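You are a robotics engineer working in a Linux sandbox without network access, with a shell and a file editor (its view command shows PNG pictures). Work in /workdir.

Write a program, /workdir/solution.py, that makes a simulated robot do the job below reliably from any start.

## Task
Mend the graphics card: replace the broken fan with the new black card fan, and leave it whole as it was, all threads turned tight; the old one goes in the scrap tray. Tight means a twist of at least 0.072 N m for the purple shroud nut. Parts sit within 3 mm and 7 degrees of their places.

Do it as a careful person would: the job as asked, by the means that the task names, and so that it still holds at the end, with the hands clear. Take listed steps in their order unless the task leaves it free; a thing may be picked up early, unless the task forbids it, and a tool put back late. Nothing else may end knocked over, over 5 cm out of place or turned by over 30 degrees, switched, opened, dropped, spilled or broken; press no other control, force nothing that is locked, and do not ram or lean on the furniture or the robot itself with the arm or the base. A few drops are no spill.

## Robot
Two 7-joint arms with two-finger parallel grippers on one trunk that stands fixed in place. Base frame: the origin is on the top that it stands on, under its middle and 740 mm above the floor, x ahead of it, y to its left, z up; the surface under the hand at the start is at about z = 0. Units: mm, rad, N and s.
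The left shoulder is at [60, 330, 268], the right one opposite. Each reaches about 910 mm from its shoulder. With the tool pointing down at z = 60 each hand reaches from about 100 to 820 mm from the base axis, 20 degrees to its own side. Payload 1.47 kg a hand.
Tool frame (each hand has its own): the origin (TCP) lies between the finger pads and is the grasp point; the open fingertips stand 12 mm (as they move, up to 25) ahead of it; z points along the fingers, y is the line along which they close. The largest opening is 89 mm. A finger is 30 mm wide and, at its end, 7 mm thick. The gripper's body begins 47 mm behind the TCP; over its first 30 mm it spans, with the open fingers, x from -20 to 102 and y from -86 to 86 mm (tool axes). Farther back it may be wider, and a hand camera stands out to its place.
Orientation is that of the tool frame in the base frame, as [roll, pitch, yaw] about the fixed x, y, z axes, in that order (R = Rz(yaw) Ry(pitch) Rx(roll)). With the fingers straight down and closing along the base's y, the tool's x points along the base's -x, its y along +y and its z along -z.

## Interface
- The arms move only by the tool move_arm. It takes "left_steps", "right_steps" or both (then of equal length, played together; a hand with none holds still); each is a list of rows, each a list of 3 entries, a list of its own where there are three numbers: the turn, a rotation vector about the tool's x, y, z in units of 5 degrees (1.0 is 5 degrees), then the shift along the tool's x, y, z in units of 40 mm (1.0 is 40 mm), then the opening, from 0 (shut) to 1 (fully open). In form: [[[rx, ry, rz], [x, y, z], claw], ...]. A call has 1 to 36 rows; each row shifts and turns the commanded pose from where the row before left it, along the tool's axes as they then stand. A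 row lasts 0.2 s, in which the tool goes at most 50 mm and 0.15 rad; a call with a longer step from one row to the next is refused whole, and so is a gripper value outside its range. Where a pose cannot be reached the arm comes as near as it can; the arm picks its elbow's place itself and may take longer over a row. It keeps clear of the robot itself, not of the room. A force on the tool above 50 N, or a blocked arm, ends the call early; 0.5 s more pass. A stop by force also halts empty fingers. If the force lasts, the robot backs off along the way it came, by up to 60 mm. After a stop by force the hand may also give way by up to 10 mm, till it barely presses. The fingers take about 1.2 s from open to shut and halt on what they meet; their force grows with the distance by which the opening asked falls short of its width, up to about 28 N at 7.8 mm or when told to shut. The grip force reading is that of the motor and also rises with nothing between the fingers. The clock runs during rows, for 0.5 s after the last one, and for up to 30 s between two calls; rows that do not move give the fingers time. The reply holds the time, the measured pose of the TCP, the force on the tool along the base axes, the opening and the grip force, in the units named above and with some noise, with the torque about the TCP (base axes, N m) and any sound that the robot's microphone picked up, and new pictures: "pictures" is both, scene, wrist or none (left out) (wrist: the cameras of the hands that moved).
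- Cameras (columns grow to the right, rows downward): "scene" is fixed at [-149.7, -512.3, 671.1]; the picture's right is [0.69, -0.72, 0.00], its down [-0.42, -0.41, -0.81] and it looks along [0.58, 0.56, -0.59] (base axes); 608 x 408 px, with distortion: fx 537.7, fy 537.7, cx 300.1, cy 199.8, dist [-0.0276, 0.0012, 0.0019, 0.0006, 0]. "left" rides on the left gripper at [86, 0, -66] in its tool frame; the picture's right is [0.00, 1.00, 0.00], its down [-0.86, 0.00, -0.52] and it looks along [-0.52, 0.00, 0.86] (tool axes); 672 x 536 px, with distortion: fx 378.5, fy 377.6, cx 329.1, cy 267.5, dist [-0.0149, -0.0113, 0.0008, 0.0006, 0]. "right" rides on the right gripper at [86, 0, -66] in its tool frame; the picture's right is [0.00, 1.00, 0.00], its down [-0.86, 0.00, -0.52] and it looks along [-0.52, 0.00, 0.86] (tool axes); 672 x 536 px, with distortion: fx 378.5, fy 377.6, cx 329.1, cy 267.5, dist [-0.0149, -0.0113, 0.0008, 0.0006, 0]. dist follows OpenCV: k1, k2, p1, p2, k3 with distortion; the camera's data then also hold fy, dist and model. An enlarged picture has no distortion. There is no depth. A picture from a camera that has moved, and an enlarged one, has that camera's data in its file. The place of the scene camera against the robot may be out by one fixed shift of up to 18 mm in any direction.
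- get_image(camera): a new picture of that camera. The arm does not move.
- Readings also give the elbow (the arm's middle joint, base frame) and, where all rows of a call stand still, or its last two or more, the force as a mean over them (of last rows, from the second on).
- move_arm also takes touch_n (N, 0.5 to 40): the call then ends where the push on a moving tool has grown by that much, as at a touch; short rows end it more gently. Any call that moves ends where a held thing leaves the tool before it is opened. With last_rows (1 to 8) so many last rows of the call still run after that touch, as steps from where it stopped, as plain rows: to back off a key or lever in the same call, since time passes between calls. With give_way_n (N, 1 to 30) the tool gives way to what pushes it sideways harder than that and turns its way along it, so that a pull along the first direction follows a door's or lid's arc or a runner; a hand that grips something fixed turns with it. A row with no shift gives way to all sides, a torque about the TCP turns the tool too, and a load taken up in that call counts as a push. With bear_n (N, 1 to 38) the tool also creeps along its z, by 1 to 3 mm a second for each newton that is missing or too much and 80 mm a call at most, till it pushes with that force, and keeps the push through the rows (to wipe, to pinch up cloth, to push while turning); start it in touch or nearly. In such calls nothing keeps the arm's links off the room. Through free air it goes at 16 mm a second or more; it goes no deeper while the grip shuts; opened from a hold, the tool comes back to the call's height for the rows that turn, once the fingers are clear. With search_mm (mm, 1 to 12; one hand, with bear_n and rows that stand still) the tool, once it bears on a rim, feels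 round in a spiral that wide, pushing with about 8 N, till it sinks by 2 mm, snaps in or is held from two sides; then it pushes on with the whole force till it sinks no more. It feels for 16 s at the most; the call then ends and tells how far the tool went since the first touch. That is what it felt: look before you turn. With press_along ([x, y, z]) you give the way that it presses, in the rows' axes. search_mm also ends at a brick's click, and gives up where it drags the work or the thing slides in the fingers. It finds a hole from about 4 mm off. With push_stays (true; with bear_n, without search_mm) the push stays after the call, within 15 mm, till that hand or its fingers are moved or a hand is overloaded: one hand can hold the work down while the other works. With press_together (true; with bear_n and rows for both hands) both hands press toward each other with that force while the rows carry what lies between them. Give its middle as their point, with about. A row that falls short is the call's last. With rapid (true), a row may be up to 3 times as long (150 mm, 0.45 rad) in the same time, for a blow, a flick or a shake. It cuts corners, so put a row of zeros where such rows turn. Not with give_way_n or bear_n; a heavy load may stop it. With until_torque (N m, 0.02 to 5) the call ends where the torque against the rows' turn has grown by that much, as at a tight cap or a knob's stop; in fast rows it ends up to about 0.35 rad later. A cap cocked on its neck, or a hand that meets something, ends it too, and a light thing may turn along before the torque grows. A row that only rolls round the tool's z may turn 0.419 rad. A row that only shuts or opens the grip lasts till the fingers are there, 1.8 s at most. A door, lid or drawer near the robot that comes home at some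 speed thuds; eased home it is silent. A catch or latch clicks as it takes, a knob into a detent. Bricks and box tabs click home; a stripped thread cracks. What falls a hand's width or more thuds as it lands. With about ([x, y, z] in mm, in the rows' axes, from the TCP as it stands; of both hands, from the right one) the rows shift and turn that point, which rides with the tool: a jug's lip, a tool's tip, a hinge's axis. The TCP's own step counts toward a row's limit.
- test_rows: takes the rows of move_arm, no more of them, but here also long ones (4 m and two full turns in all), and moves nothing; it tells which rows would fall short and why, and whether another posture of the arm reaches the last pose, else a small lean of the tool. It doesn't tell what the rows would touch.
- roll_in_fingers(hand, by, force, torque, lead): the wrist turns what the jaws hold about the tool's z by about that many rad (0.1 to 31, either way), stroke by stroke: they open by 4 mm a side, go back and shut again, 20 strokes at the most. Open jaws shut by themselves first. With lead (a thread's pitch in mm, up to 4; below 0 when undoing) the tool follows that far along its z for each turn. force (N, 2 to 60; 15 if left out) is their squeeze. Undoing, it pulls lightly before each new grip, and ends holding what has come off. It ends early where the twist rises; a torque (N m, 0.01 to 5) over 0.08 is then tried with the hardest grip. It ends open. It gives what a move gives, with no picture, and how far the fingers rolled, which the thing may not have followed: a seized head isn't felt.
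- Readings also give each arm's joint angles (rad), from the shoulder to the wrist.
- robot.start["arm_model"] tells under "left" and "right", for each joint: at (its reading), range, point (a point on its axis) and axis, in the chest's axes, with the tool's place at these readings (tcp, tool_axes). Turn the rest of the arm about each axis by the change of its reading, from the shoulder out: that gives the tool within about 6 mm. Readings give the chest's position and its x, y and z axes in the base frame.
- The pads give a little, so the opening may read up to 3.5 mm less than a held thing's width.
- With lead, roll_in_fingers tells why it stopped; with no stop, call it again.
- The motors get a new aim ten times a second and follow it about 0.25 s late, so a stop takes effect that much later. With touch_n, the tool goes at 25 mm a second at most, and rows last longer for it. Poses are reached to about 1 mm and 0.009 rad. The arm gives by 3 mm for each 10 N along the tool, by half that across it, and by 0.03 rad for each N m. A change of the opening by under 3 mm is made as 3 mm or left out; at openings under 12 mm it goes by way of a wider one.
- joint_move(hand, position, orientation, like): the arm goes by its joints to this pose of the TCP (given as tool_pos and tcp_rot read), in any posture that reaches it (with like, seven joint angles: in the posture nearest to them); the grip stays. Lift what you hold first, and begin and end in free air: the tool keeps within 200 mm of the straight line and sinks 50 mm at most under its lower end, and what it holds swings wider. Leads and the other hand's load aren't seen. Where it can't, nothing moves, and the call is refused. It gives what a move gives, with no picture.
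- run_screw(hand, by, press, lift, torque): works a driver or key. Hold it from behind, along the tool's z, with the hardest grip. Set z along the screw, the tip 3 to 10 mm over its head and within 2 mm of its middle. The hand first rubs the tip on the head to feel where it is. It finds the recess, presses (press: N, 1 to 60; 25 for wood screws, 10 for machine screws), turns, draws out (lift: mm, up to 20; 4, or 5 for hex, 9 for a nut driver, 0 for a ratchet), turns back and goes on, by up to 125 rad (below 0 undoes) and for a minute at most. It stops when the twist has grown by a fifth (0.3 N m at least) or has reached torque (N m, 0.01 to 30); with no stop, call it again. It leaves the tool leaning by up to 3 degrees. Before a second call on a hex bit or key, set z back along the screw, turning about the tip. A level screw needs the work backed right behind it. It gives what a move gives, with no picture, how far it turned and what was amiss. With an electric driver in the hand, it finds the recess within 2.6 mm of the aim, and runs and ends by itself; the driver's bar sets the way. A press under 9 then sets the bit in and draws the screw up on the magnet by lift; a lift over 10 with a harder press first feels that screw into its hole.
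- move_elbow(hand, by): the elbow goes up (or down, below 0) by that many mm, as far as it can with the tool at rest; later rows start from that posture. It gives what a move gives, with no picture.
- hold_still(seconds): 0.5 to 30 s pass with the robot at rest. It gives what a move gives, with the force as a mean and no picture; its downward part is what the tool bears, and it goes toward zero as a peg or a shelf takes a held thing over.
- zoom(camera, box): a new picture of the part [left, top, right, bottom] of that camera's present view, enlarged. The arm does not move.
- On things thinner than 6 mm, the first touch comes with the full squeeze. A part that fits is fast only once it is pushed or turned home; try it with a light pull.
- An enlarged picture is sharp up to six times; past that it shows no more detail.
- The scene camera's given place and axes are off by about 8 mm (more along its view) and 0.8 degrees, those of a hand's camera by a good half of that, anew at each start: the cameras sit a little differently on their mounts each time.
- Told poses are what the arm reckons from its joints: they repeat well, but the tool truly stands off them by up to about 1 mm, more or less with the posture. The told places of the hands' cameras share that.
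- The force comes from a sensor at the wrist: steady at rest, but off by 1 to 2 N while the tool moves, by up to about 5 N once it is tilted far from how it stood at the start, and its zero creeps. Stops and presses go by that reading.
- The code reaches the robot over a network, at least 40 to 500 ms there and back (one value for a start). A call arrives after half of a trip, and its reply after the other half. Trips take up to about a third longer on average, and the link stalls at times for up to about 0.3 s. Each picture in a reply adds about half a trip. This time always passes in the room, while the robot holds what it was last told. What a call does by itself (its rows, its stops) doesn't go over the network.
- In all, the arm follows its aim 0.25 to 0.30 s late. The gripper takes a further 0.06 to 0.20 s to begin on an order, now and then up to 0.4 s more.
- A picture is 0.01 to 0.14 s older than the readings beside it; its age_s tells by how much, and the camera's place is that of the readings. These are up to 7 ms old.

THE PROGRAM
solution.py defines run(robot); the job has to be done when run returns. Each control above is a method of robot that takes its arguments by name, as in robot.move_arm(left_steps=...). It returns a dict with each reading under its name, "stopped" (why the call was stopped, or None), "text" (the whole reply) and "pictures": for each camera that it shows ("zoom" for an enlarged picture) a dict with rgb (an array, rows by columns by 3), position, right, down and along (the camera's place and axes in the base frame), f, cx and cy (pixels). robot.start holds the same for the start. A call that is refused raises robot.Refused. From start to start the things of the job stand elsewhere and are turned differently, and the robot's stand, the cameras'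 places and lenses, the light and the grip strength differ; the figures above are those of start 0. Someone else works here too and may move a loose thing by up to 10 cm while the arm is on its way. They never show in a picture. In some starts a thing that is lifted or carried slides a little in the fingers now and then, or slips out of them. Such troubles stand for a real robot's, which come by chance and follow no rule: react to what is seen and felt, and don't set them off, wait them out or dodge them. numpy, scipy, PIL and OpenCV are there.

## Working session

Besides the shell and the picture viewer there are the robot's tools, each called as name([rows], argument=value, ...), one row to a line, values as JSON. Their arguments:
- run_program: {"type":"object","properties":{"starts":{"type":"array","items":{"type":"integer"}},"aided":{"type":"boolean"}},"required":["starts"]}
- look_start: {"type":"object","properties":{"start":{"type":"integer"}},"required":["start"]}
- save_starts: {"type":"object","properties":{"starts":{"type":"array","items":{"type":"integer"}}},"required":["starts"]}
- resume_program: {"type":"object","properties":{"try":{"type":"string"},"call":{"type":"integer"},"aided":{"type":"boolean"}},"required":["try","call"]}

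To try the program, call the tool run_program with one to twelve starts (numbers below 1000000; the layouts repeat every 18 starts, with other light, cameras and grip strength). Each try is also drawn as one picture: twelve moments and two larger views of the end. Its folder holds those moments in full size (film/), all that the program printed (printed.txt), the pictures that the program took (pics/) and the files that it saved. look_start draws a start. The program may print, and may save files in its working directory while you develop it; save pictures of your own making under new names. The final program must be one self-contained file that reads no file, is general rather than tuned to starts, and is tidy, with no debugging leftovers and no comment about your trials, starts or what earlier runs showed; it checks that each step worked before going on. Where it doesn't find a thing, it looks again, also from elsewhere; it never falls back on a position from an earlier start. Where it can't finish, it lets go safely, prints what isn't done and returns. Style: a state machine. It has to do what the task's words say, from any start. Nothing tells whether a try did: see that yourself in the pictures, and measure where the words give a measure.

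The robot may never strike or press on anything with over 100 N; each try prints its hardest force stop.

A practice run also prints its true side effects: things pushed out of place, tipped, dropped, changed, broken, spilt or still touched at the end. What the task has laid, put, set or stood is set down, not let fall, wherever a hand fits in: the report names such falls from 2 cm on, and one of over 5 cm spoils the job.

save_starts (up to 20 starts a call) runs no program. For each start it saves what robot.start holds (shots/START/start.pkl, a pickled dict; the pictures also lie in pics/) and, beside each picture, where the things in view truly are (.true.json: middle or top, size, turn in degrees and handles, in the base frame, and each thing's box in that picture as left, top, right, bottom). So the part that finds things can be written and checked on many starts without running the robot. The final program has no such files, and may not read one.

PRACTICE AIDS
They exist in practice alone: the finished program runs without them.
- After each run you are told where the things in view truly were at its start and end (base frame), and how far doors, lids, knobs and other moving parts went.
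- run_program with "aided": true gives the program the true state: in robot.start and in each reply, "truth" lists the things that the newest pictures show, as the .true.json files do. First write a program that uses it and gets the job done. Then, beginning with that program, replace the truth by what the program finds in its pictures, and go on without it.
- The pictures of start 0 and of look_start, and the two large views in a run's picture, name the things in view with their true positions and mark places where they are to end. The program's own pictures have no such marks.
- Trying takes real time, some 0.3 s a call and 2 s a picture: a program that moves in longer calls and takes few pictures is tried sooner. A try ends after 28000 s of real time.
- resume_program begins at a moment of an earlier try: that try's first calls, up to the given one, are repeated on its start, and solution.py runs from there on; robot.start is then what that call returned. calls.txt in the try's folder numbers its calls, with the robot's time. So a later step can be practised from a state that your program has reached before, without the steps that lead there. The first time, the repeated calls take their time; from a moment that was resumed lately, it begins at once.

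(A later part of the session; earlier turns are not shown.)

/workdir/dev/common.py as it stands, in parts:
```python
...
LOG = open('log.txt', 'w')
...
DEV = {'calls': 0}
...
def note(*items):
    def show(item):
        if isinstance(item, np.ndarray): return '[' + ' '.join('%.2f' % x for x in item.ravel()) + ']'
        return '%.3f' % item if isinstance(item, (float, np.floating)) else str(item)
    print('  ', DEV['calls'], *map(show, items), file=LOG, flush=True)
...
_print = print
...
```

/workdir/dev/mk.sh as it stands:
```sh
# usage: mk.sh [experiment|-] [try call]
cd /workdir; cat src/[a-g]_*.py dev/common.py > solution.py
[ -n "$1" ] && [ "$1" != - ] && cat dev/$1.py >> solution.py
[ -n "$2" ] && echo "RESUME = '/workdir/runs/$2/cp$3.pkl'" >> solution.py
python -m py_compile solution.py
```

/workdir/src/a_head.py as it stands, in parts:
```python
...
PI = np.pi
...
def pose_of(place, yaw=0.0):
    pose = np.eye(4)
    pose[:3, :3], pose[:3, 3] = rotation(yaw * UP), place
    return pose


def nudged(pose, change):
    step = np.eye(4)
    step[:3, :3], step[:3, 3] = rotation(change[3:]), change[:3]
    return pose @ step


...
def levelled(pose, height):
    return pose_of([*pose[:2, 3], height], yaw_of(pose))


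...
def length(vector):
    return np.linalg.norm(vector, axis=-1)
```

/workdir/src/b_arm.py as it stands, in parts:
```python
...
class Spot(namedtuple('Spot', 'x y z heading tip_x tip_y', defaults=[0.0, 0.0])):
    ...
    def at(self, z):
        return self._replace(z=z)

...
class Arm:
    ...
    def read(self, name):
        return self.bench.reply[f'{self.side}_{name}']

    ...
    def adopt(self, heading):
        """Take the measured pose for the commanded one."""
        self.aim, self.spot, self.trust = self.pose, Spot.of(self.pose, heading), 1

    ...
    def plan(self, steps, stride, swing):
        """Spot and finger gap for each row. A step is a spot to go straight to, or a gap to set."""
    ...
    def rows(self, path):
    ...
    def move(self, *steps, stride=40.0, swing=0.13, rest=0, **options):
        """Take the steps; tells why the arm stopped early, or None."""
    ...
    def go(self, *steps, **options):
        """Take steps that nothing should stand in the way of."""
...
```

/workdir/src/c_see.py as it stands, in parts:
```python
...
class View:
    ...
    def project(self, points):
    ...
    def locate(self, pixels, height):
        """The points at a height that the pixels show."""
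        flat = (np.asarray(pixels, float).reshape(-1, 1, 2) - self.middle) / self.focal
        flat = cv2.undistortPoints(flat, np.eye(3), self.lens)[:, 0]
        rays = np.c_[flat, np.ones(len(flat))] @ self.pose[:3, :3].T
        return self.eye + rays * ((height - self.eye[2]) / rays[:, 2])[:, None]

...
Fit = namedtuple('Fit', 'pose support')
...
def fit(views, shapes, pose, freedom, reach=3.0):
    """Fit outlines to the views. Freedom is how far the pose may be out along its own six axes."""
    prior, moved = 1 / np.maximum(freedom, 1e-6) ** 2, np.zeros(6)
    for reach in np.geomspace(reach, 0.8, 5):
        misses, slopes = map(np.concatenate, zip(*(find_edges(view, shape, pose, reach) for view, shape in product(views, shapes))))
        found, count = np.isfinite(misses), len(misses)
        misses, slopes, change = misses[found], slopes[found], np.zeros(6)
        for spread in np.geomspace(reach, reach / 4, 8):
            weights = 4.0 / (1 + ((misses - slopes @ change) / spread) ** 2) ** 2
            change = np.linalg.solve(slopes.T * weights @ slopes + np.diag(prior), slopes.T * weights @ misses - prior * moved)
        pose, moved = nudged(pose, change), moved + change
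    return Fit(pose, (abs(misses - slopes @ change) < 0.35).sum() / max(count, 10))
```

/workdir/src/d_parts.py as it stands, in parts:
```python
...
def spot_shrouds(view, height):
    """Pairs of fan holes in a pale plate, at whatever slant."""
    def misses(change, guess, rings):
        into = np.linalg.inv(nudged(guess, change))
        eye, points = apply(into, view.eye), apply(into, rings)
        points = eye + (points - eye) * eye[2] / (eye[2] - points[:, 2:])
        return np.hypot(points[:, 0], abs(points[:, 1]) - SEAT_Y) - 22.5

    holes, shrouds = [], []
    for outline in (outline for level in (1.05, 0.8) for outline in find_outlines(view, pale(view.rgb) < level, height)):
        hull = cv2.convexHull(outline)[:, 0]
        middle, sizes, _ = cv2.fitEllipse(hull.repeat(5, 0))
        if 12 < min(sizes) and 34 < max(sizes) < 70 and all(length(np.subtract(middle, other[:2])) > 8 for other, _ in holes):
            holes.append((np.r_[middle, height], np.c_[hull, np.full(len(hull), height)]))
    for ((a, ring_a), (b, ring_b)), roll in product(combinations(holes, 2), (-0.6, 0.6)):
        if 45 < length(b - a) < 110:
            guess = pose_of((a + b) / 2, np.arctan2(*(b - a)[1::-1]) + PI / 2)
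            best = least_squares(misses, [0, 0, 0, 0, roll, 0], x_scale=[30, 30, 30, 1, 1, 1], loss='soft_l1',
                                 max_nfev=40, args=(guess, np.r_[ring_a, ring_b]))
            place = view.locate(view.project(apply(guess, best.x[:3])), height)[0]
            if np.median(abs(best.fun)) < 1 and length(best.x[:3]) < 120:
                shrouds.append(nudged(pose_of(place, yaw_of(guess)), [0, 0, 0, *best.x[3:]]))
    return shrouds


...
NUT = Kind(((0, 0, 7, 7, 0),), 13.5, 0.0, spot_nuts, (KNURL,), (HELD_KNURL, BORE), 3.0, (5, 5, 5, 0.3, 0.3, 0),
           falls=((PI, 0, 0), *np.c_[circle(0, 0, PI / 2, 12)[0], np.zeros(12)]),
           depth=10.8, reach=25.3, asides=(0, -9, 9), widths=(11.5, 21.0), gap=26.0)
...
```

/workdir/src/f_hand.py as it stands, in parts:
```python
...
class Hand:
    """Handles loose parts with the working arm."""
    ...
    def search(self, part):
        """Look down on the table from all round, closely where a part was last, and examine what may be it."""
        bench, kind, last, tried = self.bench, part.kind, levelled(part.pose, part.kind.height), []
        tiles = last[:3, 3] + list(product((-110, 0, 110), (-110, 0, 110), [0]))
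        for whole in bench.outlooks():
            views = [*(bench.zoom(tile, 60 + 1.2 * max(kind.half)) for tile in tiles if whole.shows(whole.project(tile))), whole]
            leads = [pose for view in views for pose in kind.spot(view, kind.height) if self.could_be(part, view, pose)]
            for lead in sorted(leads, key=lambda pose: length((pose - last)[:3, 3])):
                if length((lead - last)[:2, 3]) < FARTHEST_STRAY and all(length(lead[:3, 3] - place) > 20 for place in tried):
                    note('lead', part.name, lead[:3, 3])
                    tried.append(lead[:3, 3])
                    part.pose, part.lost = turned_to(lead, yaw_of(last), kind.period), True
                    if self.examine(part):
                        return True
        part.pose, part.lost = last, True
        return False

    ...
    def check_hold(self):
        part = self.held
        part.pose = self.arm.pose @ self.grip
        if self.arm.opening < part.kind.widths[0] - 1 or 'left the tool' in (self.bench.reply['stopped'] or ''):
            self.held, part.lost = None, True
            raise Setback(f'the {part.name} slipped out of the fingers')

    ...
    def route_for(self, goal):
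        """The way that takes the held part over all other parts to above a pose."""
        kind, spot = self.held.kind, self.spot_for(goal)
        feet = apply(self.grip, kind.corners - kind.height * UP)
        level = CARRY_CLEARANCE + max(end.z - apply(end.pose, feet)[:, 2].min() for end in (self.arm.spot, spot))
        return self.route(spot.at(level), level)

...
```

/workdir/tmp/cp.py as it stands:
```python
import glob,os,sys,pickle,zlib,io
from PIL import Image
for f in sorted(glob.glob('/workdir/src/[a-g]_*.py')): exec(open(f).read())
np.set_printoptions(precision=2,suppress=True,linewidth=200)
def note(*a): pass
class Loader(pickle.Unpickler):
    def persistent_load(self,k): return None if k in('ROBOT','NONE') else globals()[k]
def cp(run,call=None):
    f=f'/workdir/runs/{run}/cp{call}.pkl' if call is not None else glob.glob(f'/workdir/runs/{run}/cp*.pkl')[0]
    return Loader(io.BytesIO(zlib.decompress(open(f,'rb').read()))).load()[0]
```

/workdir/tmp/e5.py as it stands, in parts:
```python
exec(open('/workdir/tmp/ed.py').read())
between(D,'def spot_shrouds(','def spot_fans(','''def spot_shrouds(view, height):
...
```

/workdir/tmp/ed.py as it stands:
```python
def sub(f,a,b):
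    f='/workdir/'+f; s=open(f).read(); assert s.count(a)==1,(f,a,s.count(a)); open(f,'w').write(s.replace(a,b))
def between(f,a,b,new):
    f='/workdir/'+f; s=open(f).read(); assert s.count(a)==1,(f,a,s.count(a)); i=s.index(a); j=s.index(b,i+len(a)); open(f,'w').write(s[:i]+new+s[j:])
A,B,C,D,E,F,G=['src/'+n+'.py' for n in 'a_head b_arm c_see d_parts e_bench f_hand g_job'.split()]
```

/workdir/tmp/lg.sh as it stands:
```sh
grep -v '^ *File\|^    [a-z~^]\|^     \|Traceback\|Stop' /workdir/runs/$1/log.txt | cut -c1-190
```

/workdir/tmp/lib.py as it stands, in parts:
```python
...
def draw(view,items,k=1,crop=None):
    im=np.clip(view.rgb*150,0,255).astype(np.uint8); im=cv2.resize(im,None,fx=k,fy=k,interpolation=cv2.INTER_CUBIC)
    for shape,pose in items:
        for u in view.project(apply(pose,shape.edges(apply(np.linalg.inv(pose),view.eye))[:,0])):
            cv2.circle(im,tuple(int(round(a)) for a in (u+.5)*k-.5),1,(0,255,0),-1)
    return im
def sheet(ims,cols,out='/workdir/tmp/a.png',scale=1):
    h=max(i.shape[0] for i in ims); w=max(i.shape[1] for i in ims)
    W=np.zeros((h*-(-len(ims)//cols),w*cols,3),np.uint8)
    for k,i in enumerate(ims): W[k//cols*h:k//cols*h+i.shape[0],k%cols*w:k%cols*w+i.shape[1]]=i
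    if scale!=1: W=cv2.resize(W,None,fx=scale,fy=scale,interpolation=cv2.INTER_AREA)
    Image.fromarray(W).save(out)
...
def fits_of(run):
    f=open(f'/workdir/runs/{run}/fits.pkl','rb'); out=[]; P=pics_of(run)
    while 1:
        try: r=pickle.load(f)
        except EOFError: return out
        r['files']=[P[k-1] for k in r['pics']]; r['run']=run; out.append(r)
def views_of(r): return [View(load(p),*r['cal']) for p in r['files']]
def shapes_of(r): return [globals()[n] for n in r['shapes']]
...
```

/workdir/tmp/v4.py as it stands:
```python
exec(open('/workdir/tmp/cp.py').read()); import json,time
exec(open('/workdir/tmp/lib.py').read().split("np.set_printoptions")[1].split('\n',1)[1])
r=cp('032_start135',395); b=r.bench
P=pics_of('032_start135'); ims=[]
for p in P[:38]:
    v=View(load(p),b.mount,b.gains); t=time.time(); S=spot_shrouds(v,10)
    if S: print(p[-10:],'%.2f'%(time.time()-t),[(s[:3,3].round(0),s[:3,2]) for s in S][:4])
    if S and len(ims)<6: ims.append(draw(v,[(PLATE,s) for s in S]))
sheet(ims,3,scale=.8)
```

```bash
cd /workdir && cat > tmp/e6.py <<'E'
exec(open('/workdir/tmp/ed.py').read())
between(D,'    for ((a, ring_a), (b, ring_b)), roll in','    return shrouds\n','''    for (a, ring_a), (b, ring_b) in combinations(holes, 2):
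        if 45 < length(b - a) < 110:
            guess = pose_of((a + b) / 2, np.arctan2(*(b - a)[1::-1]) + PI / 2)
            best = min((least_squares(misses, [0, 0, 0, 0, roll, 0], x_scale=[30, 30, 30, 1, 1, 1], loss='soft_l1', max_nfev=40,
                                      args=(guess, np.r_[ring_a, ring_b])) for roll in (-0.6, 0.6)), key=lambda best: best.cost)
            pose = nudged(guess, best.x)
            if np.median(abs(best.fun)) < 1 and abs(pose[2, 3] - height) < 90:
                pose[:3, 3] = view.locate(view.project(pose[:3, 3]), height)[0]
                shrouds.append(pose)
''')
sub(F,'bench, kind, last, tried = self.bench, part.kind, levelled(part.pose, part.kind.height), []','bench, kind, last = self.bench, part.kind, levelled(part.pose, part.kind.height)')
sub(F,'''            for lead in sorted(leads,''','''            tried = []
            for lead in sorted(leads,''')
E
python tmp/e6.py; python tmp/v4.py | cut -c1-200 | sed 's/array//g' | awk '{print $1,$3,$4,$5,$6,$7,$8,$9,$10}' | head -30 | paste - -; sh dev/mk.sh e_stop 028_start135 224
```

```text
s/272_zoom [(([ 291., -312., 10.]), ([ 0.75, -0.32, 0.58]))]	s/273_zoom [(([ 291., -311., 10.]), ([ 0.76, -0.33, 0.56]))]
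s/275_zoom [(([ 291., -311., 10.]), ([ 0.75, -0.34, 0.57]))]	s/276_zoom [(([ 291., -311., 10.]), ([ 0.76, -0.34, 0.55]))]
s/277_zoom [(([ 291., -311., 10.]), ([ 0.75, -0.34, 0.57]))]	s/278_zoom [(([ 291., -312., 10.]), ([ 0.75, -0.33, 0.57]))]
s/279_zoom [(([ 291., -312., 10.]), ([ 0.75, -0.32, 0.58]))]	s/280_zoom [(([454., -79., 10.]), ([0.51, 0.03, 0.86])), (([ 291.,
/283_right [(([ 492., -324., 10.]), ([-0.82, 0.06, 0.56])), (([	/296_right [(([ 283., -311., 10.]), ([ 0.75, -0.33, 0.57]))]
s/297_zoom [(([ 284., -311., 10.]), ([ 0.74, -0.34, 0.57]))]	s/298_zoom [(([ 283., -311., 10.]), ([ 0.75, -0.35, 0.57]))]
s/299_zoom [(([ 284., -311., 10.]), ([ 0.74, -0.35, 0.57]))]	s/300_zoom [(([ 284., -311., 10.]), ([ 0.74, -0.35, 0.57]))]
s/301_zoom [(([ 283., -311., 10.]), ([ 0.74, -0.34, 0.57]))]	s/302_zoom [(([ 283., -311., 10.]), ([ 0.75, -0.34, 0.57])),
s/303_zoom [(([ 283., -311., 10.]), ([ 0.75, -0.34, 0.57]))]	s/304_zoom [(([ 283., -311., 10.]), ([ 0.75, -0.34, 0.57]))]
s/305_zoom [(([ 283., -311., 10.]), ([ 0.74, -0.34, 0.58]))]	/308_right [(([ 456., -182., 10.]), ([0.74, 0.22, 0.63])), (([470.,
/313_right [(([ 289., -306., 10.]), ([ 0.76, -0.36, 0.55]))]	s/314_zoom [(([ 289., -306., 10.]), ([ 0.75, -0.35, 0.57]))]
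s/315_zoom [(([ 289., -306., 10.]), ([ 0.75, -0.35, 0.56]))]	s/316_zoom [(([ 289., -306., 10.]), ([ 0.75, -0.35, 0.57]))]
s/317_zoom [(([ 289., -306., 10.]), ([ 0.74, -0.36, 0.57]))]	s/318_zoom [(([ 289., -306., 10.]), ([ 0.75, -0.35, 0.56]))]
s/319_zoom [(([ 289., -306., 10.]), ([ 0.74, -0.34, 0.57]))]	
```

resume_program(try="028_start135", call=224)

```text
start 135: the program ran to its end; ended at 596 s after 46 calls; force stops 0; side effects: none; picture: runs/034_start135/film.png
truly, at the start (base frame, mm): black card fan middle [280.0, -114.0, 36.0], turned -90.0 degrees; black card fan middle [273.0, -372.0, 6.0], turned 116.0 degrees; white fan shroud middle [280.0, -150.0, 45.0], turned -90.0 degrees; purple shroud nut middle [259.0, -74.0, 52.0], turned -90.0 degrees; purple shroud nut middle [301.0, -74.0, 52.0], turned -90.0 degrees; purple shroud nut middle [259.0, -226.0, 52.0], turned -90.0 degrees; purple shroud nut middle [301.0, -226.0, 52.0], turned -90.0 degrees; broken fan middle [280.0, -186.0, 36.0], turned -90.0 degrees; scrap tray top [265.0, 80.0, 4.0], turned -90.0 degrees; graphics card leaflet middle [507.0, -213.0, 133.0], turned -87.0 degrees; scrap tray middle [265.0, 80.0, 12.0], turned -90.0 degrees; twin fan card middle [280.0, -150.0, 34.0], turned -90.0 degrees
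truly, at the end (base frame, mm): black card fan middle [280.0, -114.0, 36.0], turned -90.0 degrees; black card fan middle [273.0, -372.0, 6.0], turned 116.0 degrees; white fan shroud middle [265.0, -519.0, 10.0], turned 180.0 degrees; purple shroud nut middle [174.0, 20.0, 7.0], turned 6.0 degrees; purple shroud nut middle [175.0, -25.0, 7.0], turned 7.0 degrees; purple shroud nut middle [175.0, -86.0, 7.0], turned 26.0 degrees; broken fan middle [280.0, -186.0, 36.0], turned -90.0 degrees; scrap tray top [265.0, 80.0, 4.0], turned -90.0 degrees; twin fan card middle [280.0, -150.0, 34.0], turned -90.0 degrees; graphics card leaflet middle [507.0, -213.0, 133.0], turned -87.0 degrees
EXCEPTION Stop()
```

```bash
cd /workdir && sh tmp/lg.sh 034_start135 | head -40
```

```text
== lift_shroud turn 0 call 224 t 519.8
   237 lead shroud [290.91 -311.40 10.00]
   241 elbow 0.368 [95.8, -334.0, 564.0] [0.20 0.30 0.29]
   245 sight shroud [288.40 -296.50 39.89] off [-2.52 14.89 29.89] tilt 0.888 support 0.765
   250 sight shroud [289.07 -296.54 39.53] off [0.67 -0.04 -0.36] tilt 0.892 support 0.728
   254 grip [-4.50 0.12 32.59] opening 12.000 spot [304.55 -302.56 68.48 -0.45 0.13 0.37]
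   255 park shroud [265.00 -520.00 10.00] [265.01 -508.36 40.78 -1.57 -0.50 0.00]
   260 lowered [-0.32 1.15 0.63] [-0.30 0.20 0.10]
== lift_shroud turn 0 call 262 t 584.2
   266 elbow 0.843 [-4.0, -274.1, 552.9] [-0.08 -0.25 -0.13]
   270 sight shroud [264.92 -519.59 10.70] off [0.24 -0.75 0.07] tilt 0.015 support 0.628
== scrap_fan turn 0 call 270 t 595.2
```

```bash
cd /workdir && cat > tmp/v5.py <<'E'
exec(open('/workdir/tmp/lib.py').read())
F=[r for r in fits_of(sys.argv[1]) if r['by']=='make_out']
last={r['call']:r for r in F}
ims=[]
for c in map(int,sys.argv[2:]):
    r=last[c]; ims+=[draw(v,[(s,r['found']) for s in shapes_of(r)]) for v in views_of(r)]
sheet(ims,2 if len(ims)<5 else 4,scale=.9 if len(ims)<5 else .6)
E
python tmp/v5.py 034_start135 250 270
```

```text
(no output)
```

View /workdir/tmp/a.png

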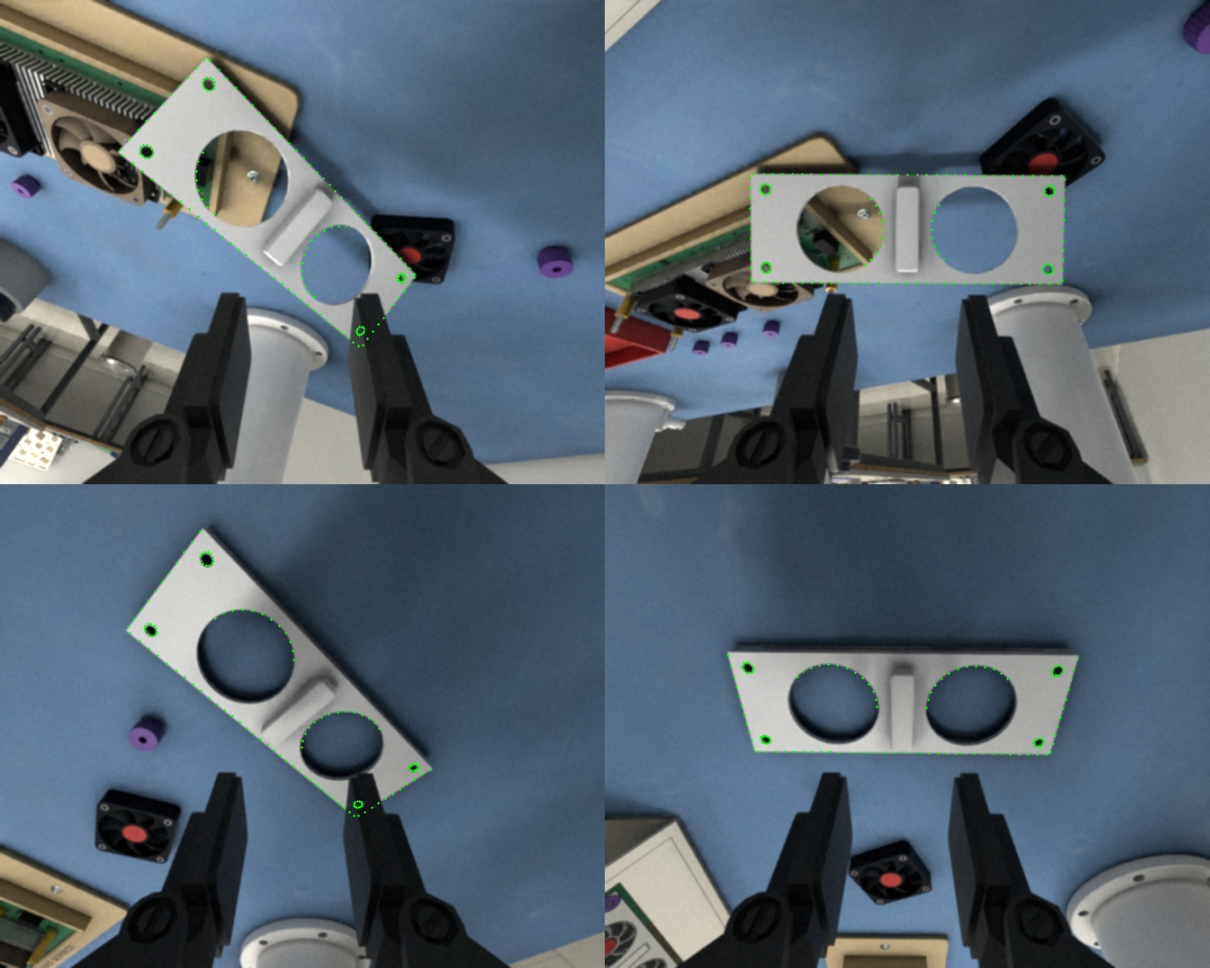

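```bash
cd /workdir && python - <<'E'
exec(open('/workdir/tmp/ed.py').read())
sub(C,'''    return Fit(pose, (abs(misses - slopes @ change) < 0.35).sum() / max(count, 10))''','''    close = max(0.35, 1.3 * length(views[0].eye - pose[:3, 3]) / views[0].focal[0])
    return Fit(pose, (abs(misses - slopes @ change) < close).sum() / max(count, 10))''')
E
cat > dev/e_drop.py <<'E'
_carry, _cp = Hand.carry, checkpoint
def checkpoint(repair, state):
    _cp(repair, state); DEV['phase'] = repair.steps_done
def carry(self, goal):
    arm, part = self.arm, self.held
    rng = DEV.setdefault('rng', np.random.default_rng(int(abs(self.bench.mount[:3, 3]).sum() * 1e6)))
    key, done = (self.parts.index(part), DEV['phase']), DEV.setdefault('done', set())
    if key not in done:
        done.add(key)
        if rng.random() < (0.5 if part.kind is NUT else 0.9):
            arm.go(arm.spot.at(max(self.route_for(goal)[-1].z, arm.spot.z)), stride=10)
            path = arm.plan(self.route_for(goal), 18, 0.13)[:30]
            n = rng.integers(0, len(path)); path += path[-1:] * 3
            part_path = path[:n] + [(s, arm.opening + 10) for s, _ in path[n:n + 3]]
            self.bench.reply = arm.robot.move_arm(**arm.rows(part_path)); arm.spot, arm.aim = part_path[-1][0], part_path[-1][0].pose
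            if self.bench.reply['stopped']: arm.adopt(arm.spot.heading)
            note('DROP', part.name, arm.place)
            arm.gap = arm.opening; arm.move(arm.opening + 4, rest=3); arm.move(0, rest=2)
            self.check_hold()
    _carry(self, goal)
Hand.carry = carry
_p2 = print
def print(*a, **k):
    if 'file' not in k and 'slipped' in str(a[0]): return _print('!!', DEV['calls'], *a, file=LOG, flush=True)
    _p2(*a, **k)
E
sh dev/mk.sh e_drop
```

```text
(no output)
```

run_program(starts=[198,199,200,201,202,203,204,205])

```text
start 198: the program ran to its end; ended at 1259 s after 900 calls; force stops 0; side effects: none; picture: runs/035_start198/film.png
truly, at the start (base frame, mm): black card fan middle [330.0, -64.0, 36.0], turned -90.0 degrees; black card fan middle [430.0, -196.0, 6.0], turned 92.0 degrees; white fan shroud middle [330.0, -100.0, 45.0], turned -90.0 degrees; purple shroud nut middle [309.0, -24.0, 52.0], turned -90.0 degrees; purple shroud nut middle [351.0, -24.0, 52.0], turned -90.0 degrees; purple shroud nut middle [309.0, -176.0, 52.0], turned -90.0 degrees; purple shroud nut middle [351.0, -176.0, 52.0], turned -90.0 degrees; broken fan middle [330.0, -136.0, 36.0], turned -90.0 degrees; scrap tray top [315.0, 130.0, 4.0], turned -90.0 degrees; scrap tray middle [315.0, 130.0, 12.0], turned -90.0 degrees; twin fan card middle [330.0, -100.0, 34.0], turned -90.0 degrees; graphics card leaflet middle [610.0, -208.0, 133.0], turned -95.0 degrees; blue controller card middle [390.0, 363.0, 36.0], turned -90.0 degrees; yellow backup module middle [280.0, 345.0, 20.0], turned -90.0 degrees
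truly, at the end (base frame, mm): black card fan middle [330.0, -63.0, 36.0], turned -90.0 degrees; black card fan middle [430.0, -196.0, 6.0], turned 92.0 degrees; white fan shroud middle [212.0, -99.0, 10.0], turned -90.0 degrees; purple shroud nut middle [194.0, 35.0, 7.0], turned -24.0 degrees; purple shroud nut middle [430.0, 50.0, 7.0], turned -19.0 degrees; purple shroud nut middle [326.0, -280.0, 7.0], turned -35.0 degrees; purple shroud nut middle [371.0, -238.0, 7.0], turned 41.0 degrees; broken fan middle [318.0, 45.0, 25.0], turned 91.0 degrees; scrap tray top [315.0, 130.0, 4.0], turned -90.0 degrees; scrap tray middle [315.0, 130.0, 12.0], turned -90.0 degrees; twin fan card middle [330.0, -99.0, 34.0], turned -90.0 degrees
scrap_fan: the broken fan was not found
scrap_fan: the broken fan was not found
scrap_fan: the broken fan was not found
scrap_fan: the broken fan was not found
scrap_fan: the broken fan was not found
scrap_fan: the broken fan was not found
scrap_fan: the broken fan was not found
scrap_fan: the broken fan was not found
scrap_fan: the broken fan was not found
scrap_fan: the broken fan was not found
scrap_fan: the broken fan was not found
Not done: put the broken fan in the scrap tray, seat the new fan, put the shroud back, turn the nuts tight

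start 199: the program ran to its end; ended at 1547 s after 820 calls; force stops 0; side effects: none; picture: runs/035_start199/film.png
truly, at the start (base frame, mm): black card fan middle [230.0, -14.0, 36.0], turned -90.0 degrees; black card fan middle [178.0, -225.0, 6.0], turned 173.0 degrees; white fan shroud middle [230.0, -50.0, 45.0], turned -90.0 degrees; purple shroud nut middle [209.0, 26.0, 52.0], turned -90.0 degrees; purple shroud nut middle [251.0, 26.0, 52.0], turned -90.0 degrees; purple shroud nut middle [209.0, -126.0, 52.0], turned -90.0 degrees; purple shroud nut middle [251.0, -126.0, 52.0], turned -90.0 degrees; broken fan middle [230.0, -86.0, 36.0], turned -90.0 degrees; scrap tray top [215.0, 180.0, 4.0], turned -90.0 degrees; graphics card leaflet middle [482.0, 67.0, 133.0], turned -86.0 degrees; twin fan card middle [230.0, -50.0, 34.0], turned -90.0 degrees; scrap tray middle [215.0, 180.0, 12.0], turned -90.0 degrees; blue controller card middle [290.0, 413.0, 36.0], turned -90.0 degrees
truly, at the end (base frame, mm): black card fan middle [230.0, -14.0, 36.0], turned -90.0 degrees; black card fan middle [230.0, -86.0, 36.0], turned -90.0 degrees; white fan shroud middle [314.0, -99.0, 10.0], turned -91.0 degrees; purple shroud nut middle [148.0, 67.0, 7.0], turned 38.0 degrees; purple shroud nut middle [296.0, 91.0, 7.0], turned 32.0 degrees; purple shroud nut middle [309.0, -220.0, 7.0], turned -46.0 degrees; purple shroud nut middle [339.0, -263.0, 7.0], turned -45.0 degrees; broken fan middle [220.0, 167.0, 10.0], turned 109.0 degrees; scrap tray top [215.0, 180.0, 4.0], turned -90.0 degrees; twin fan card middle [230.0, -50.0, 34.0], turned -90.0 degrees; graphics card leaflet middle [482.0, 67.0, 133.0], turned -86.0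 degrees; scrap tray middle [215.0, 180.0, 12.0], turned -90.0 degrees
seat_fan: the fingers missed the new fan
fit_shroud: the fingers missed the shroud
fit_shroud: the fingers missed the shroud
fit_shroud: the fingers missed the shroud
fit_shroud: the fingers missed the shroud
fit_shroud: the fingers missed the shroud
fit_shroud: the fingers missed the shroud
fit_shroud: the fingers missed the shroud
fit_shroud: the fingers missed the shroud
fit_shroud: the fingers missed the shroud
fit_shroud: the fingers missed the shroud
fit_shroud: the fingers missed the shroud
Not done: put the shroud back, turn the nuts tight

start 200: the program ran to its end; ended at 1224 s after 598 calls; force stops 0; side effects: pressed on wallx- with the arm or base; picture: runs/035_start200/film.png
truly, at the start (base frame, mm): black card fan middle [230.0, 36.0, 36.0], turned -90.0 degrees; black card fan middle [367.0, -25.0, 6.0], turned 139.0 degrees; white fan shroud middle [230.0, 0.0, 45.0], turned -90.0 degrees; purple shroud nut middle [209.0, 76.0, 52.0], turned -90.0 degrees; purple shroud nut middle [251.0, 76.0, 52.0], turned -90.0 degrees; purple shroud nut middle [209.0, -76.0, 52.0], turned -90.0 degrees; purple shroud nut middle [251.0, -76.0, 52.0], turned -90.0 degrees; broken fan middle [230.0, -36.0, 36.0], turned -90.0 degrees; scrap tray top [215.0, 230.0, 4.0], turned -90.0 degrees; graphics card leaflet middle [517.0, -47.0, 133.0], turned -90.0 degrees; twin fan card middle [230.0, 0.0, 34.0], turned -90.0 degrees; scrap tray middle [215.0, 230.0, 12.0], turned -90.0 degrees; blue controller card middle [290.0, 463.0, 36.0], turned -90.0 degrees; white air filter middle [315.0, 560.0, 35.0], turned -90.0 degrees; white air filter middle [265.0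, 560.0, 35.0], turned -90.0 degrees
truly, at the end (base frame, mm): black card fan middle [230.0, 36.0, 36.0], turned -90.0 degrees; black card fan middle [367.0, -25.0, 6.0], turned 139.0 degrees; white fan shroud middle [326.0, -312.0, 10.0], turned 0.0 degrees; purple shroud nut middle [326.0, 34.0, 7.0], turned -31.0 degrees; purple shroud nut middle [326.0, 80.0, 7.0], turned -22.0 degrees; purple shroud nut middle [281.0, -175.0, 7.0], turned -39.0 degrees; purple shroud nut middle [311.0, -220.0, 7.0], turned -53.0 degrees; broken fan middle [325.0, -416.0, 6.0], turned 180.0 degrees; scrap tray top [215.0, 230.0, 4.0], turned -90.0 degrees; graphics card leaflet middle [517.0, -47.0, 133.0], turned -90.0 degrees; twin fan card middle [230.0, 0.0, 34.0], turned -90.0 degrees
scrap_fan: the scrap tray is out of reach
scrap_fan: stopped in row 7 (right hand): the arm was blocked; the commanded pose is now the measured one
scrap_fan: the scrap tray is out of reach
scrap_fan: stopped in row 7 (right hand): the arm was blocked; the commanded pose is now the measured one
scrap_fan: the scrap tray is out of reach
scrap_fan: stopped in row 7 (right hand): the arm was blocked; the commanded pose is now the measured one
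scrap_fan: the scrap tray is out of reach
scrap_fan: stopped in row 7 (right hand): the arm was blocked; the commanded pose is now the measured one
scrap_fan: the scrap tray is out of reach
scrap_fan: stopped in row 7 (right hand): the arm was blocked; the commanded pose is now the measured one
scrap_fan: the scrap tray is out of reach
scrap_fan: stopped in row 7 (right hand): the arm was blocked (forearm on something outside); the commanded pose is now the measured one
Not done: put the broken fan in the scrap tray, seat the new fan, put the shroud back, turn the nuts tight

start 201: the program ran to its end; ended at 2778 s after 1335 calls; force stops 0; side effects: none; picture: runs/035_start201/film.png
truly, at the start (base frame, mm): black card fan middle [180.0, -14.0, 36.0], turned -90.0 degrees; black card fan middle [293.0, 58.0, 6.0], turned -49.0 degrees; white fan shroud middle [180.0, -50.0, 45.0], turned -90.0 degrees; purple shroud nut middle [159.0, 26.0, 52.0], turned -90.0 degrees; purple shroud nut middle [201.0, 26.0, 52.0], turned -90.0 degrees; purple shroud nut middle [159.0, -126.0, 52.0], turned -90.0 degrees; purple shroud nut middle [201.0, -126.0, 52.0], turned -90.0 degrees; broken fan middle [180.0, -86.0, 36.0], turned -90.0 degrees; scrap tray top [165.0, 180.0, 4.0], turned -90.0 degrees; graphics card leaflet middle [450.0, 9.0, 133.0], turned -88.0 degrees; scrap tray middle [165.0, 180.0, 12.0], turned -90.0 degrees; twin fan card middle [180.0, -50.0, 34.0], turned -90.0 degrees; blue controller card middle [240.0, 413.0, 36.0], turned -90.0 degrees
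truly, at the end (base frame, mm): black card fan middle [180.0, -14.0, 36.0], turned -90.0 degrees; black card fan middle [180.0, -86.0, 36.0], turned -90.0 degrees; white fan shroud middle [179.0, -50.0, 45.0], turned -90.0 degrees; purple shroud nut middle [159.0, 26.0, 52.0], turned 47.0 degrees; purple shroud nut middle [201.0, 26.0, 52.0], turned 76.0 degrees; purple shroud nut middle [159.0, -126.0, 52.0], turned -31.0 degrees; purple shroud nut middle [201.0, -126.0, 52.0], turned -60.0 degrees; broken fan middle [165.0, 183.0, 10.0], turned -89.0 degrees; scrap tray top [165.0, 180.0, 4.0], turned -90.0 degrees; twin fan card middle [180.0, -50.0, 34.0], turned -90.0 degrees; scrap tray middle [165.0, 180.0, 12.0], turned -90.0 degrees; graphics card leaflet middle [450.0, 9.0, 133.0], turned -88.0 degrees; yellow backup module middle [130.0, 395.0, 20.0], turned -90.0 degrees; blue controller card middle [240.0, 413.0, 36.0], turned -90.0 degrees
undo_nut: a nut does not come off
undo_nut: a nut does not come off
undo_nut: a nut does not come off
check_nut_parked: the nut was not found
The card is mended.

start 202: the program ran to its end; ended at 1193 s after 622 calls; force stops 0; side effects: none; picture: runs/035_start202/film.png
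truly, at the start (base frame, mm): black card fan middle [280.0, -64.0, 36.0], turned -90.0 degrees; black card fan middle [346.0, -311.0, 6.0], turned 37.0 degrees; white fan shroud middle [280.0, -100.0, 45.0], turned -90.0 degrees; purple shroud nut middle [259.0, -24.0, 52.0], turned -90.0 degrees; purple shroud nut middle [301.0, -24.0, 52.0], turned -90.0 degrees; purple shroud nut middle [259.0, -176.0, 52.0], turned -90.0 degrees; purple shroud nut middle [301.0, -176.0, 52.0], turned -90.0 degrees; broken fan middle [280.0, -136.0, 36.0], turned -90.0 degrees; scrap tray top [265.0, 130.0, 4.0], turned -90.0 degrees; scrap tray middle [265.0, 130.0, 12.0], turned -90.0 degrees; graphics card leaflet middle [563.0, -144.0, 133.0], turned -85.0 degrees; twin fan card middle [280.0, -100.0, 34.0], turned -90.0 degrees; blue controller card middle [340.0, 363.0, 36.0], turned -90.0 degrees; yellow backup module middle [230.0, 345.0, 20.0], turned -90.0 degrees; black cage fan middle [240.0, 415.0, 22.0], turned -90.0 degrees
truly, at the end (base frame, mm): black card fan middle [280.0, -65.0, 36.0], turned -90.0 degrees; black card fan middle [346.0, -312.0, 6.0], turned 37.0 degrees; white fan shroud middle [280.0, -100.0, 45.0], turned -90.0 degrees; purple shroud nut middle [259.0, -25.0, 52.0], turned -90.0 degrees; purple shroud nut middle [176.0, 35.0, 7.0], turned -18.0 degrees; purple shroud nut middle [174.0, -87.0, 7.0], turned 13.0 degrees; purple shroud nut middle [384.0, -246.0, 7.0], turned -117.0 degrees; broken fan middle [280.0, -137.0, 36.0], turned -90.0 degrees; scrap tray top [265.0, 130.0, 4.0], turned -90.0 degrees; scrap tray middle [265.0, 130.0, 12.0], turned -90.0 degrees; twin fan card middle [280.0, -101.0, 34.0], turned -90.0 degrees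; yellow backup module middle [230.0, 345.0, 20.0], turned -90.0 degrees; blue controller card middle [340.0, 363.0, 36.0], turned -90.0 degrees; black cage fan middle [185.0, 415.0, 22.0], turned -90.0 degrees; black cage fan middle [240.0, 415.0, 22.0], turned -90.0 degrees
check_nut_parked: the fingers met something by the nut
check_nut_parked: something is in the way of the nut
check_nut_parked: something is in the way of the nut
check_nut_parked: something is in the way of the nut
check_nut_parked: something is in the way of the nut
check_nut_parked: something is in the way of the nut
check_nut_parked: something is in the way of the nut
check_nut_parked: something is in the way of the nut
check_nut_parked: something is in the way of the nut
check_nut_parked: something is in the way of the nut
check_nut_parked: something is in the way of the nut
Not done: take the nuts off, take the shroud off, put the broken fan in the scrap tray, seat the new fan, put the shroud back, turn the nuts tight

start 203: the program ran to its end; ended at 1217 s after 643 calls; force stops 0; side effects: none; picture: runs/035_start203/film.png
truly, at the start (base frame, mm): black card fan middle [230.0, -64.0, 36.0], turned -90.0 degrees; black card fan middle [178.0, -392.0, 6.0], turned -167.0 degrees; white fan shroud middle [230.0, -100.0, 45.0], turned -90.0 degrees; purple shroud nut middle [209.0, -24.0, 52.0], turned -90.0 degrees; purple shroud nut middle [251.0, -24.0, 52.0], turned -90.0 degrees; purple shroud nut middle [209.0, -176.0, 52.0], turned -90.0 degrees; purple shroud nut middle [251.0, -176.0, 52.0], turned -90.0 degrees; broken fan middle [230.0, -136.0, 36.0], turned -90.0 degrees; graphics card leaflet middle [493.0, -184.0, 133.0], turned -91.0 degrees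; scrap tray middle [215.0, 130.0, 12.0], turned -90.0 degrees; twin fan card middle [230.0, -100.0, 34.0], turned -90.0 degrees; blue controller card middle [290.0, 363.0, 36.0], turned -90.0 degrees
truly, at the end (base frame, mm): black card fan middle [229.0, -64.0, 36.0], turned -90.0 degrees; black card fan middle [178.0, -392.0, 6.0], turned -167.0 degrees; white fan shroud middle [229.0, -100.0, 45.0], turned -90.0 degrees; purple shroud nut middle [340.0, 125.0, 7.0], turned 148.0 degrees; purple shroud nut middle [309.0, 89.0, 7.0], turned 32.0 degrees; purple shroud nut middle [296.0, -290.0, 7.0], turned 103.0 degrees; purple shroud nut middle [300.0, -490.0, 7.0], turned 109.0 degrees; broken fan middle [230.0, -136.0, 36.0], turned -90.0 degrees; scrap tray top [215.0, 130.0, 4.0], turned -90.0 degrees; scrap tray middle [215.0, 130.0, 12.0], turned -90.0 degrees; blue controller card middle [290.0, 363.0, 36.0], turned -90.0 degrees; twin fan card middle [230.0, -100.0, 34.0], turned -90.0 degrees; yellow backup module middle [180.0, 345.0, 20.0], turned -90.0 degrees; graphics card leaflet middle [493.0, -184.0, 133.0], turned -91.0 degrees
check_nut_parked: there is no room on the table
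check_nut_parked: there is no room on the table
check_nut_parked: there is no room on the table
check_nut_parked: there is no room on the table
check_nut_parked: there is no room on the table
check_nut_parked: there is no room on the table
check_nut_parked: there is no room on the table
check_nut_parked: there is no room on the table
check_nut_parked: there is no room on the table
check_nut_parked: there is no room on the table
check_nut_parked: there is no room on the table
Not done: take the nuts off, take the shroud off, put the broken fan in the scrap tray, seat the new fan, put the shroud back, turn the nuts tight

start 204: the program ran to its end; ended at 881 s after 451 calls; force stops 0; side effects: none; picture: runs/035_start204/film.png
truly, at the start (base frame, mm): black card fan middle [180.0, -14.0, 36.0], turned -90.0 degrees; black card fan middle [162.0, -242.0, 6.0], turned 41.0 degrees; white fan shroud middle [180.0, -50.0, 45.0], turned -90.0 degrees; purple shroud nut middle [159.0, 26.0, 52.0], turned -90.0 degrees; purple shroud nut middle [201.0, 26.0, 52.0], turned -90.0 degrees; purple shroud nut middle [159.0, -126.0, 52.0], turned -90.0 degrees; purple shroud nut middle [201.0, -126.0, 52.0], turned -90.0 degrees; broken fan middle [180.0, -86.0, 36.0], turned -90.0 degrees; scrap tray top [165.0, 180.0, 4.0], turned -90.0 degrees; graphics card leaflet middle [402.0, -166.0, 133.0], turned -102.0 degrees; scrap tray middle [165.0, 180.0, 12.0], turned -90.0 degrees; twin fan card middle [180.0, -50.0, 34.0], turned -90.0 degrees; blue controller card middle [240.0, 413.0, 36.0], turned -90.0 degrees
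truly, at the end (base frame, mm): black card fan middle [180.0, -14.0, 36.0], turned -90.0 degrees; black card fan middle [162.0, -242.0, 6.0], turned 41.0 degrees; white fan shroud middle [180.0, -50.0, 45.0], turned -90.0 degrees; purple shroud nut middle [159.0, 26.0, 52.0], turned -90.0 degrees; purple shroud nut middle [280.0, 80.0, 7.0], turned -118.0 degrees; purple shroud nut middle [265.0, 125.0, 7.0], turned -9.0 degrees; purple shroud nut middle [310.0, -97.0, 7.0], turned 105.0 degrees; broken fan middle [180.0, -86.0, 36.0], turned -90.0 degrees; scrap tray top [165.0, 180.0, 4.0], turned -90.0 degrees; twin fan card middle [180.0, -50.0, 34.0], turned -90.0 degrees; scrap tray middle [165.0, 180.0, 12.0], turned -90.0 degrees; graphics card leaflet middle [402.0, -166.0, 133.0], turned -102.0 degrees; blue controller card middle [240.0, 413.0, 36.0], turned -90.0 degrees; yellow backup module middle [130.0, 395.0, 20.0], turned -90.0 degrees
check_nut_parked: the fingers met something by the nut
Not done: take the nuts off, take the shroud off, put the broken fan in the scrap tray, seat the new fan, put the shroud back, turn the nuts tight

start 205: the program ran to its end; ended at 2083 s after 1222 calls; force stops 0; side effects: none; picture: runs/035_start205/film.png
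truly, at the start (base frame, mm): black card fan middle [280.0, -14.0, 36.0], turned -90.0 degrees; black card fan middle [139.0, -147.0, 6.0], turned 42.0 degrees; white fan shroud middle [280.0, -50.0, 45.0], turned -90.0 degrees; purple shroud nut middle [259.0, 26.0, 52.0], turned -90.0 degrees; purple shroud nut middle [301.0, 26.0, 52.0], turned -90.0 degrees; purple shroud nut middle [259.0, -126.0, 52.0], turned -90.0 degrees; purple shroud nut middle [301.0, -126.0, 52.0], turned -90.0 degrees; broken fan middle [280.0, -86.0, 36.0], turned -90.0 degrees; scrap tray top [265.0, 180.0, 4.0], turned -90.0 degrees; graphics card leaflet middle [505.0, -20.0, 133.0], turned -89.0 degrees; twin fan card middle [280.0, -50.0, 34.0], turned -90.0 degrees; scrap tray middle [265.0, 180.0, 12.0], turned -90.0 degrees; blue controller card middle [340.0, 413.0, 36.0], turned -90.0 degrees; yellow backup module middle [230.0, 395.0, 20.0], turned -90.0 degrees; white air filter middle [365.0, 510.0, 35.0], turned -90.0 degrees; white air filter middle [315.0, 510.0, 35.0], turned -90.0 degrees
truly, at the end (base frame, mm): black card fan middle [280.0, -14.0, 36.0], turned -90.0 degrees; black card fan middle [139.0, -147.0, 6.0], turned 42.0 degrees; white fan shroud middle [340.0, -370.0, 10.0], turned -180.0 degrees; purple shroud nut middle [313.0, -223.0, 7.0], turned -26.0 degrees; purple shroud nut middle [175.0, 31.0, 7.0], turned -1.0 degrees; purple shroud nut middle [190.0, -80.0, 7.0], turned 1.0 degrees; purple shroud nut middle [326.0, -291.0, 7.0], turned 11.0 degrees; broken fan middle [321.0, 104.0, 20.0], turned 105.0 degrees; scrap tray top [265.0, 180.0, 4.0], turned -90.0 degrees; graphics card leaflet middle [505.0, -20.0, 133.0], turned -89.0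 degrees; twin fan card middle [280.0, -50.0, 34.0], turned -90.0 degrees; scrap tray middle [265.0, 180.0, 12.0], turned -90.0 degrees
lift_shroud: the shroud was not found
lift_shroud: the fingers missed the shroud
lift_shroud: the fingers missed the shroud
scrap_fan: the broken fan was not found
scrap_fan: the broken fan was not found
scrap_fan: the broken fan was not found
scrap_fan: the broken fan was not found
scrap_fan: the broken fan was not found
scrap_fan: the broken fan was not found
scrap_fan: the broken fan was not found
scrap_fan: the broken fan was not found
scrap_fan: the broken fan was not found
scrap_fan: the broken fan was not found
scrap_fan: the broken fan was not found
Not done: put the broken fan in the scrap tray, seat the new fan, put the shroud back, turn the nuts tight
```

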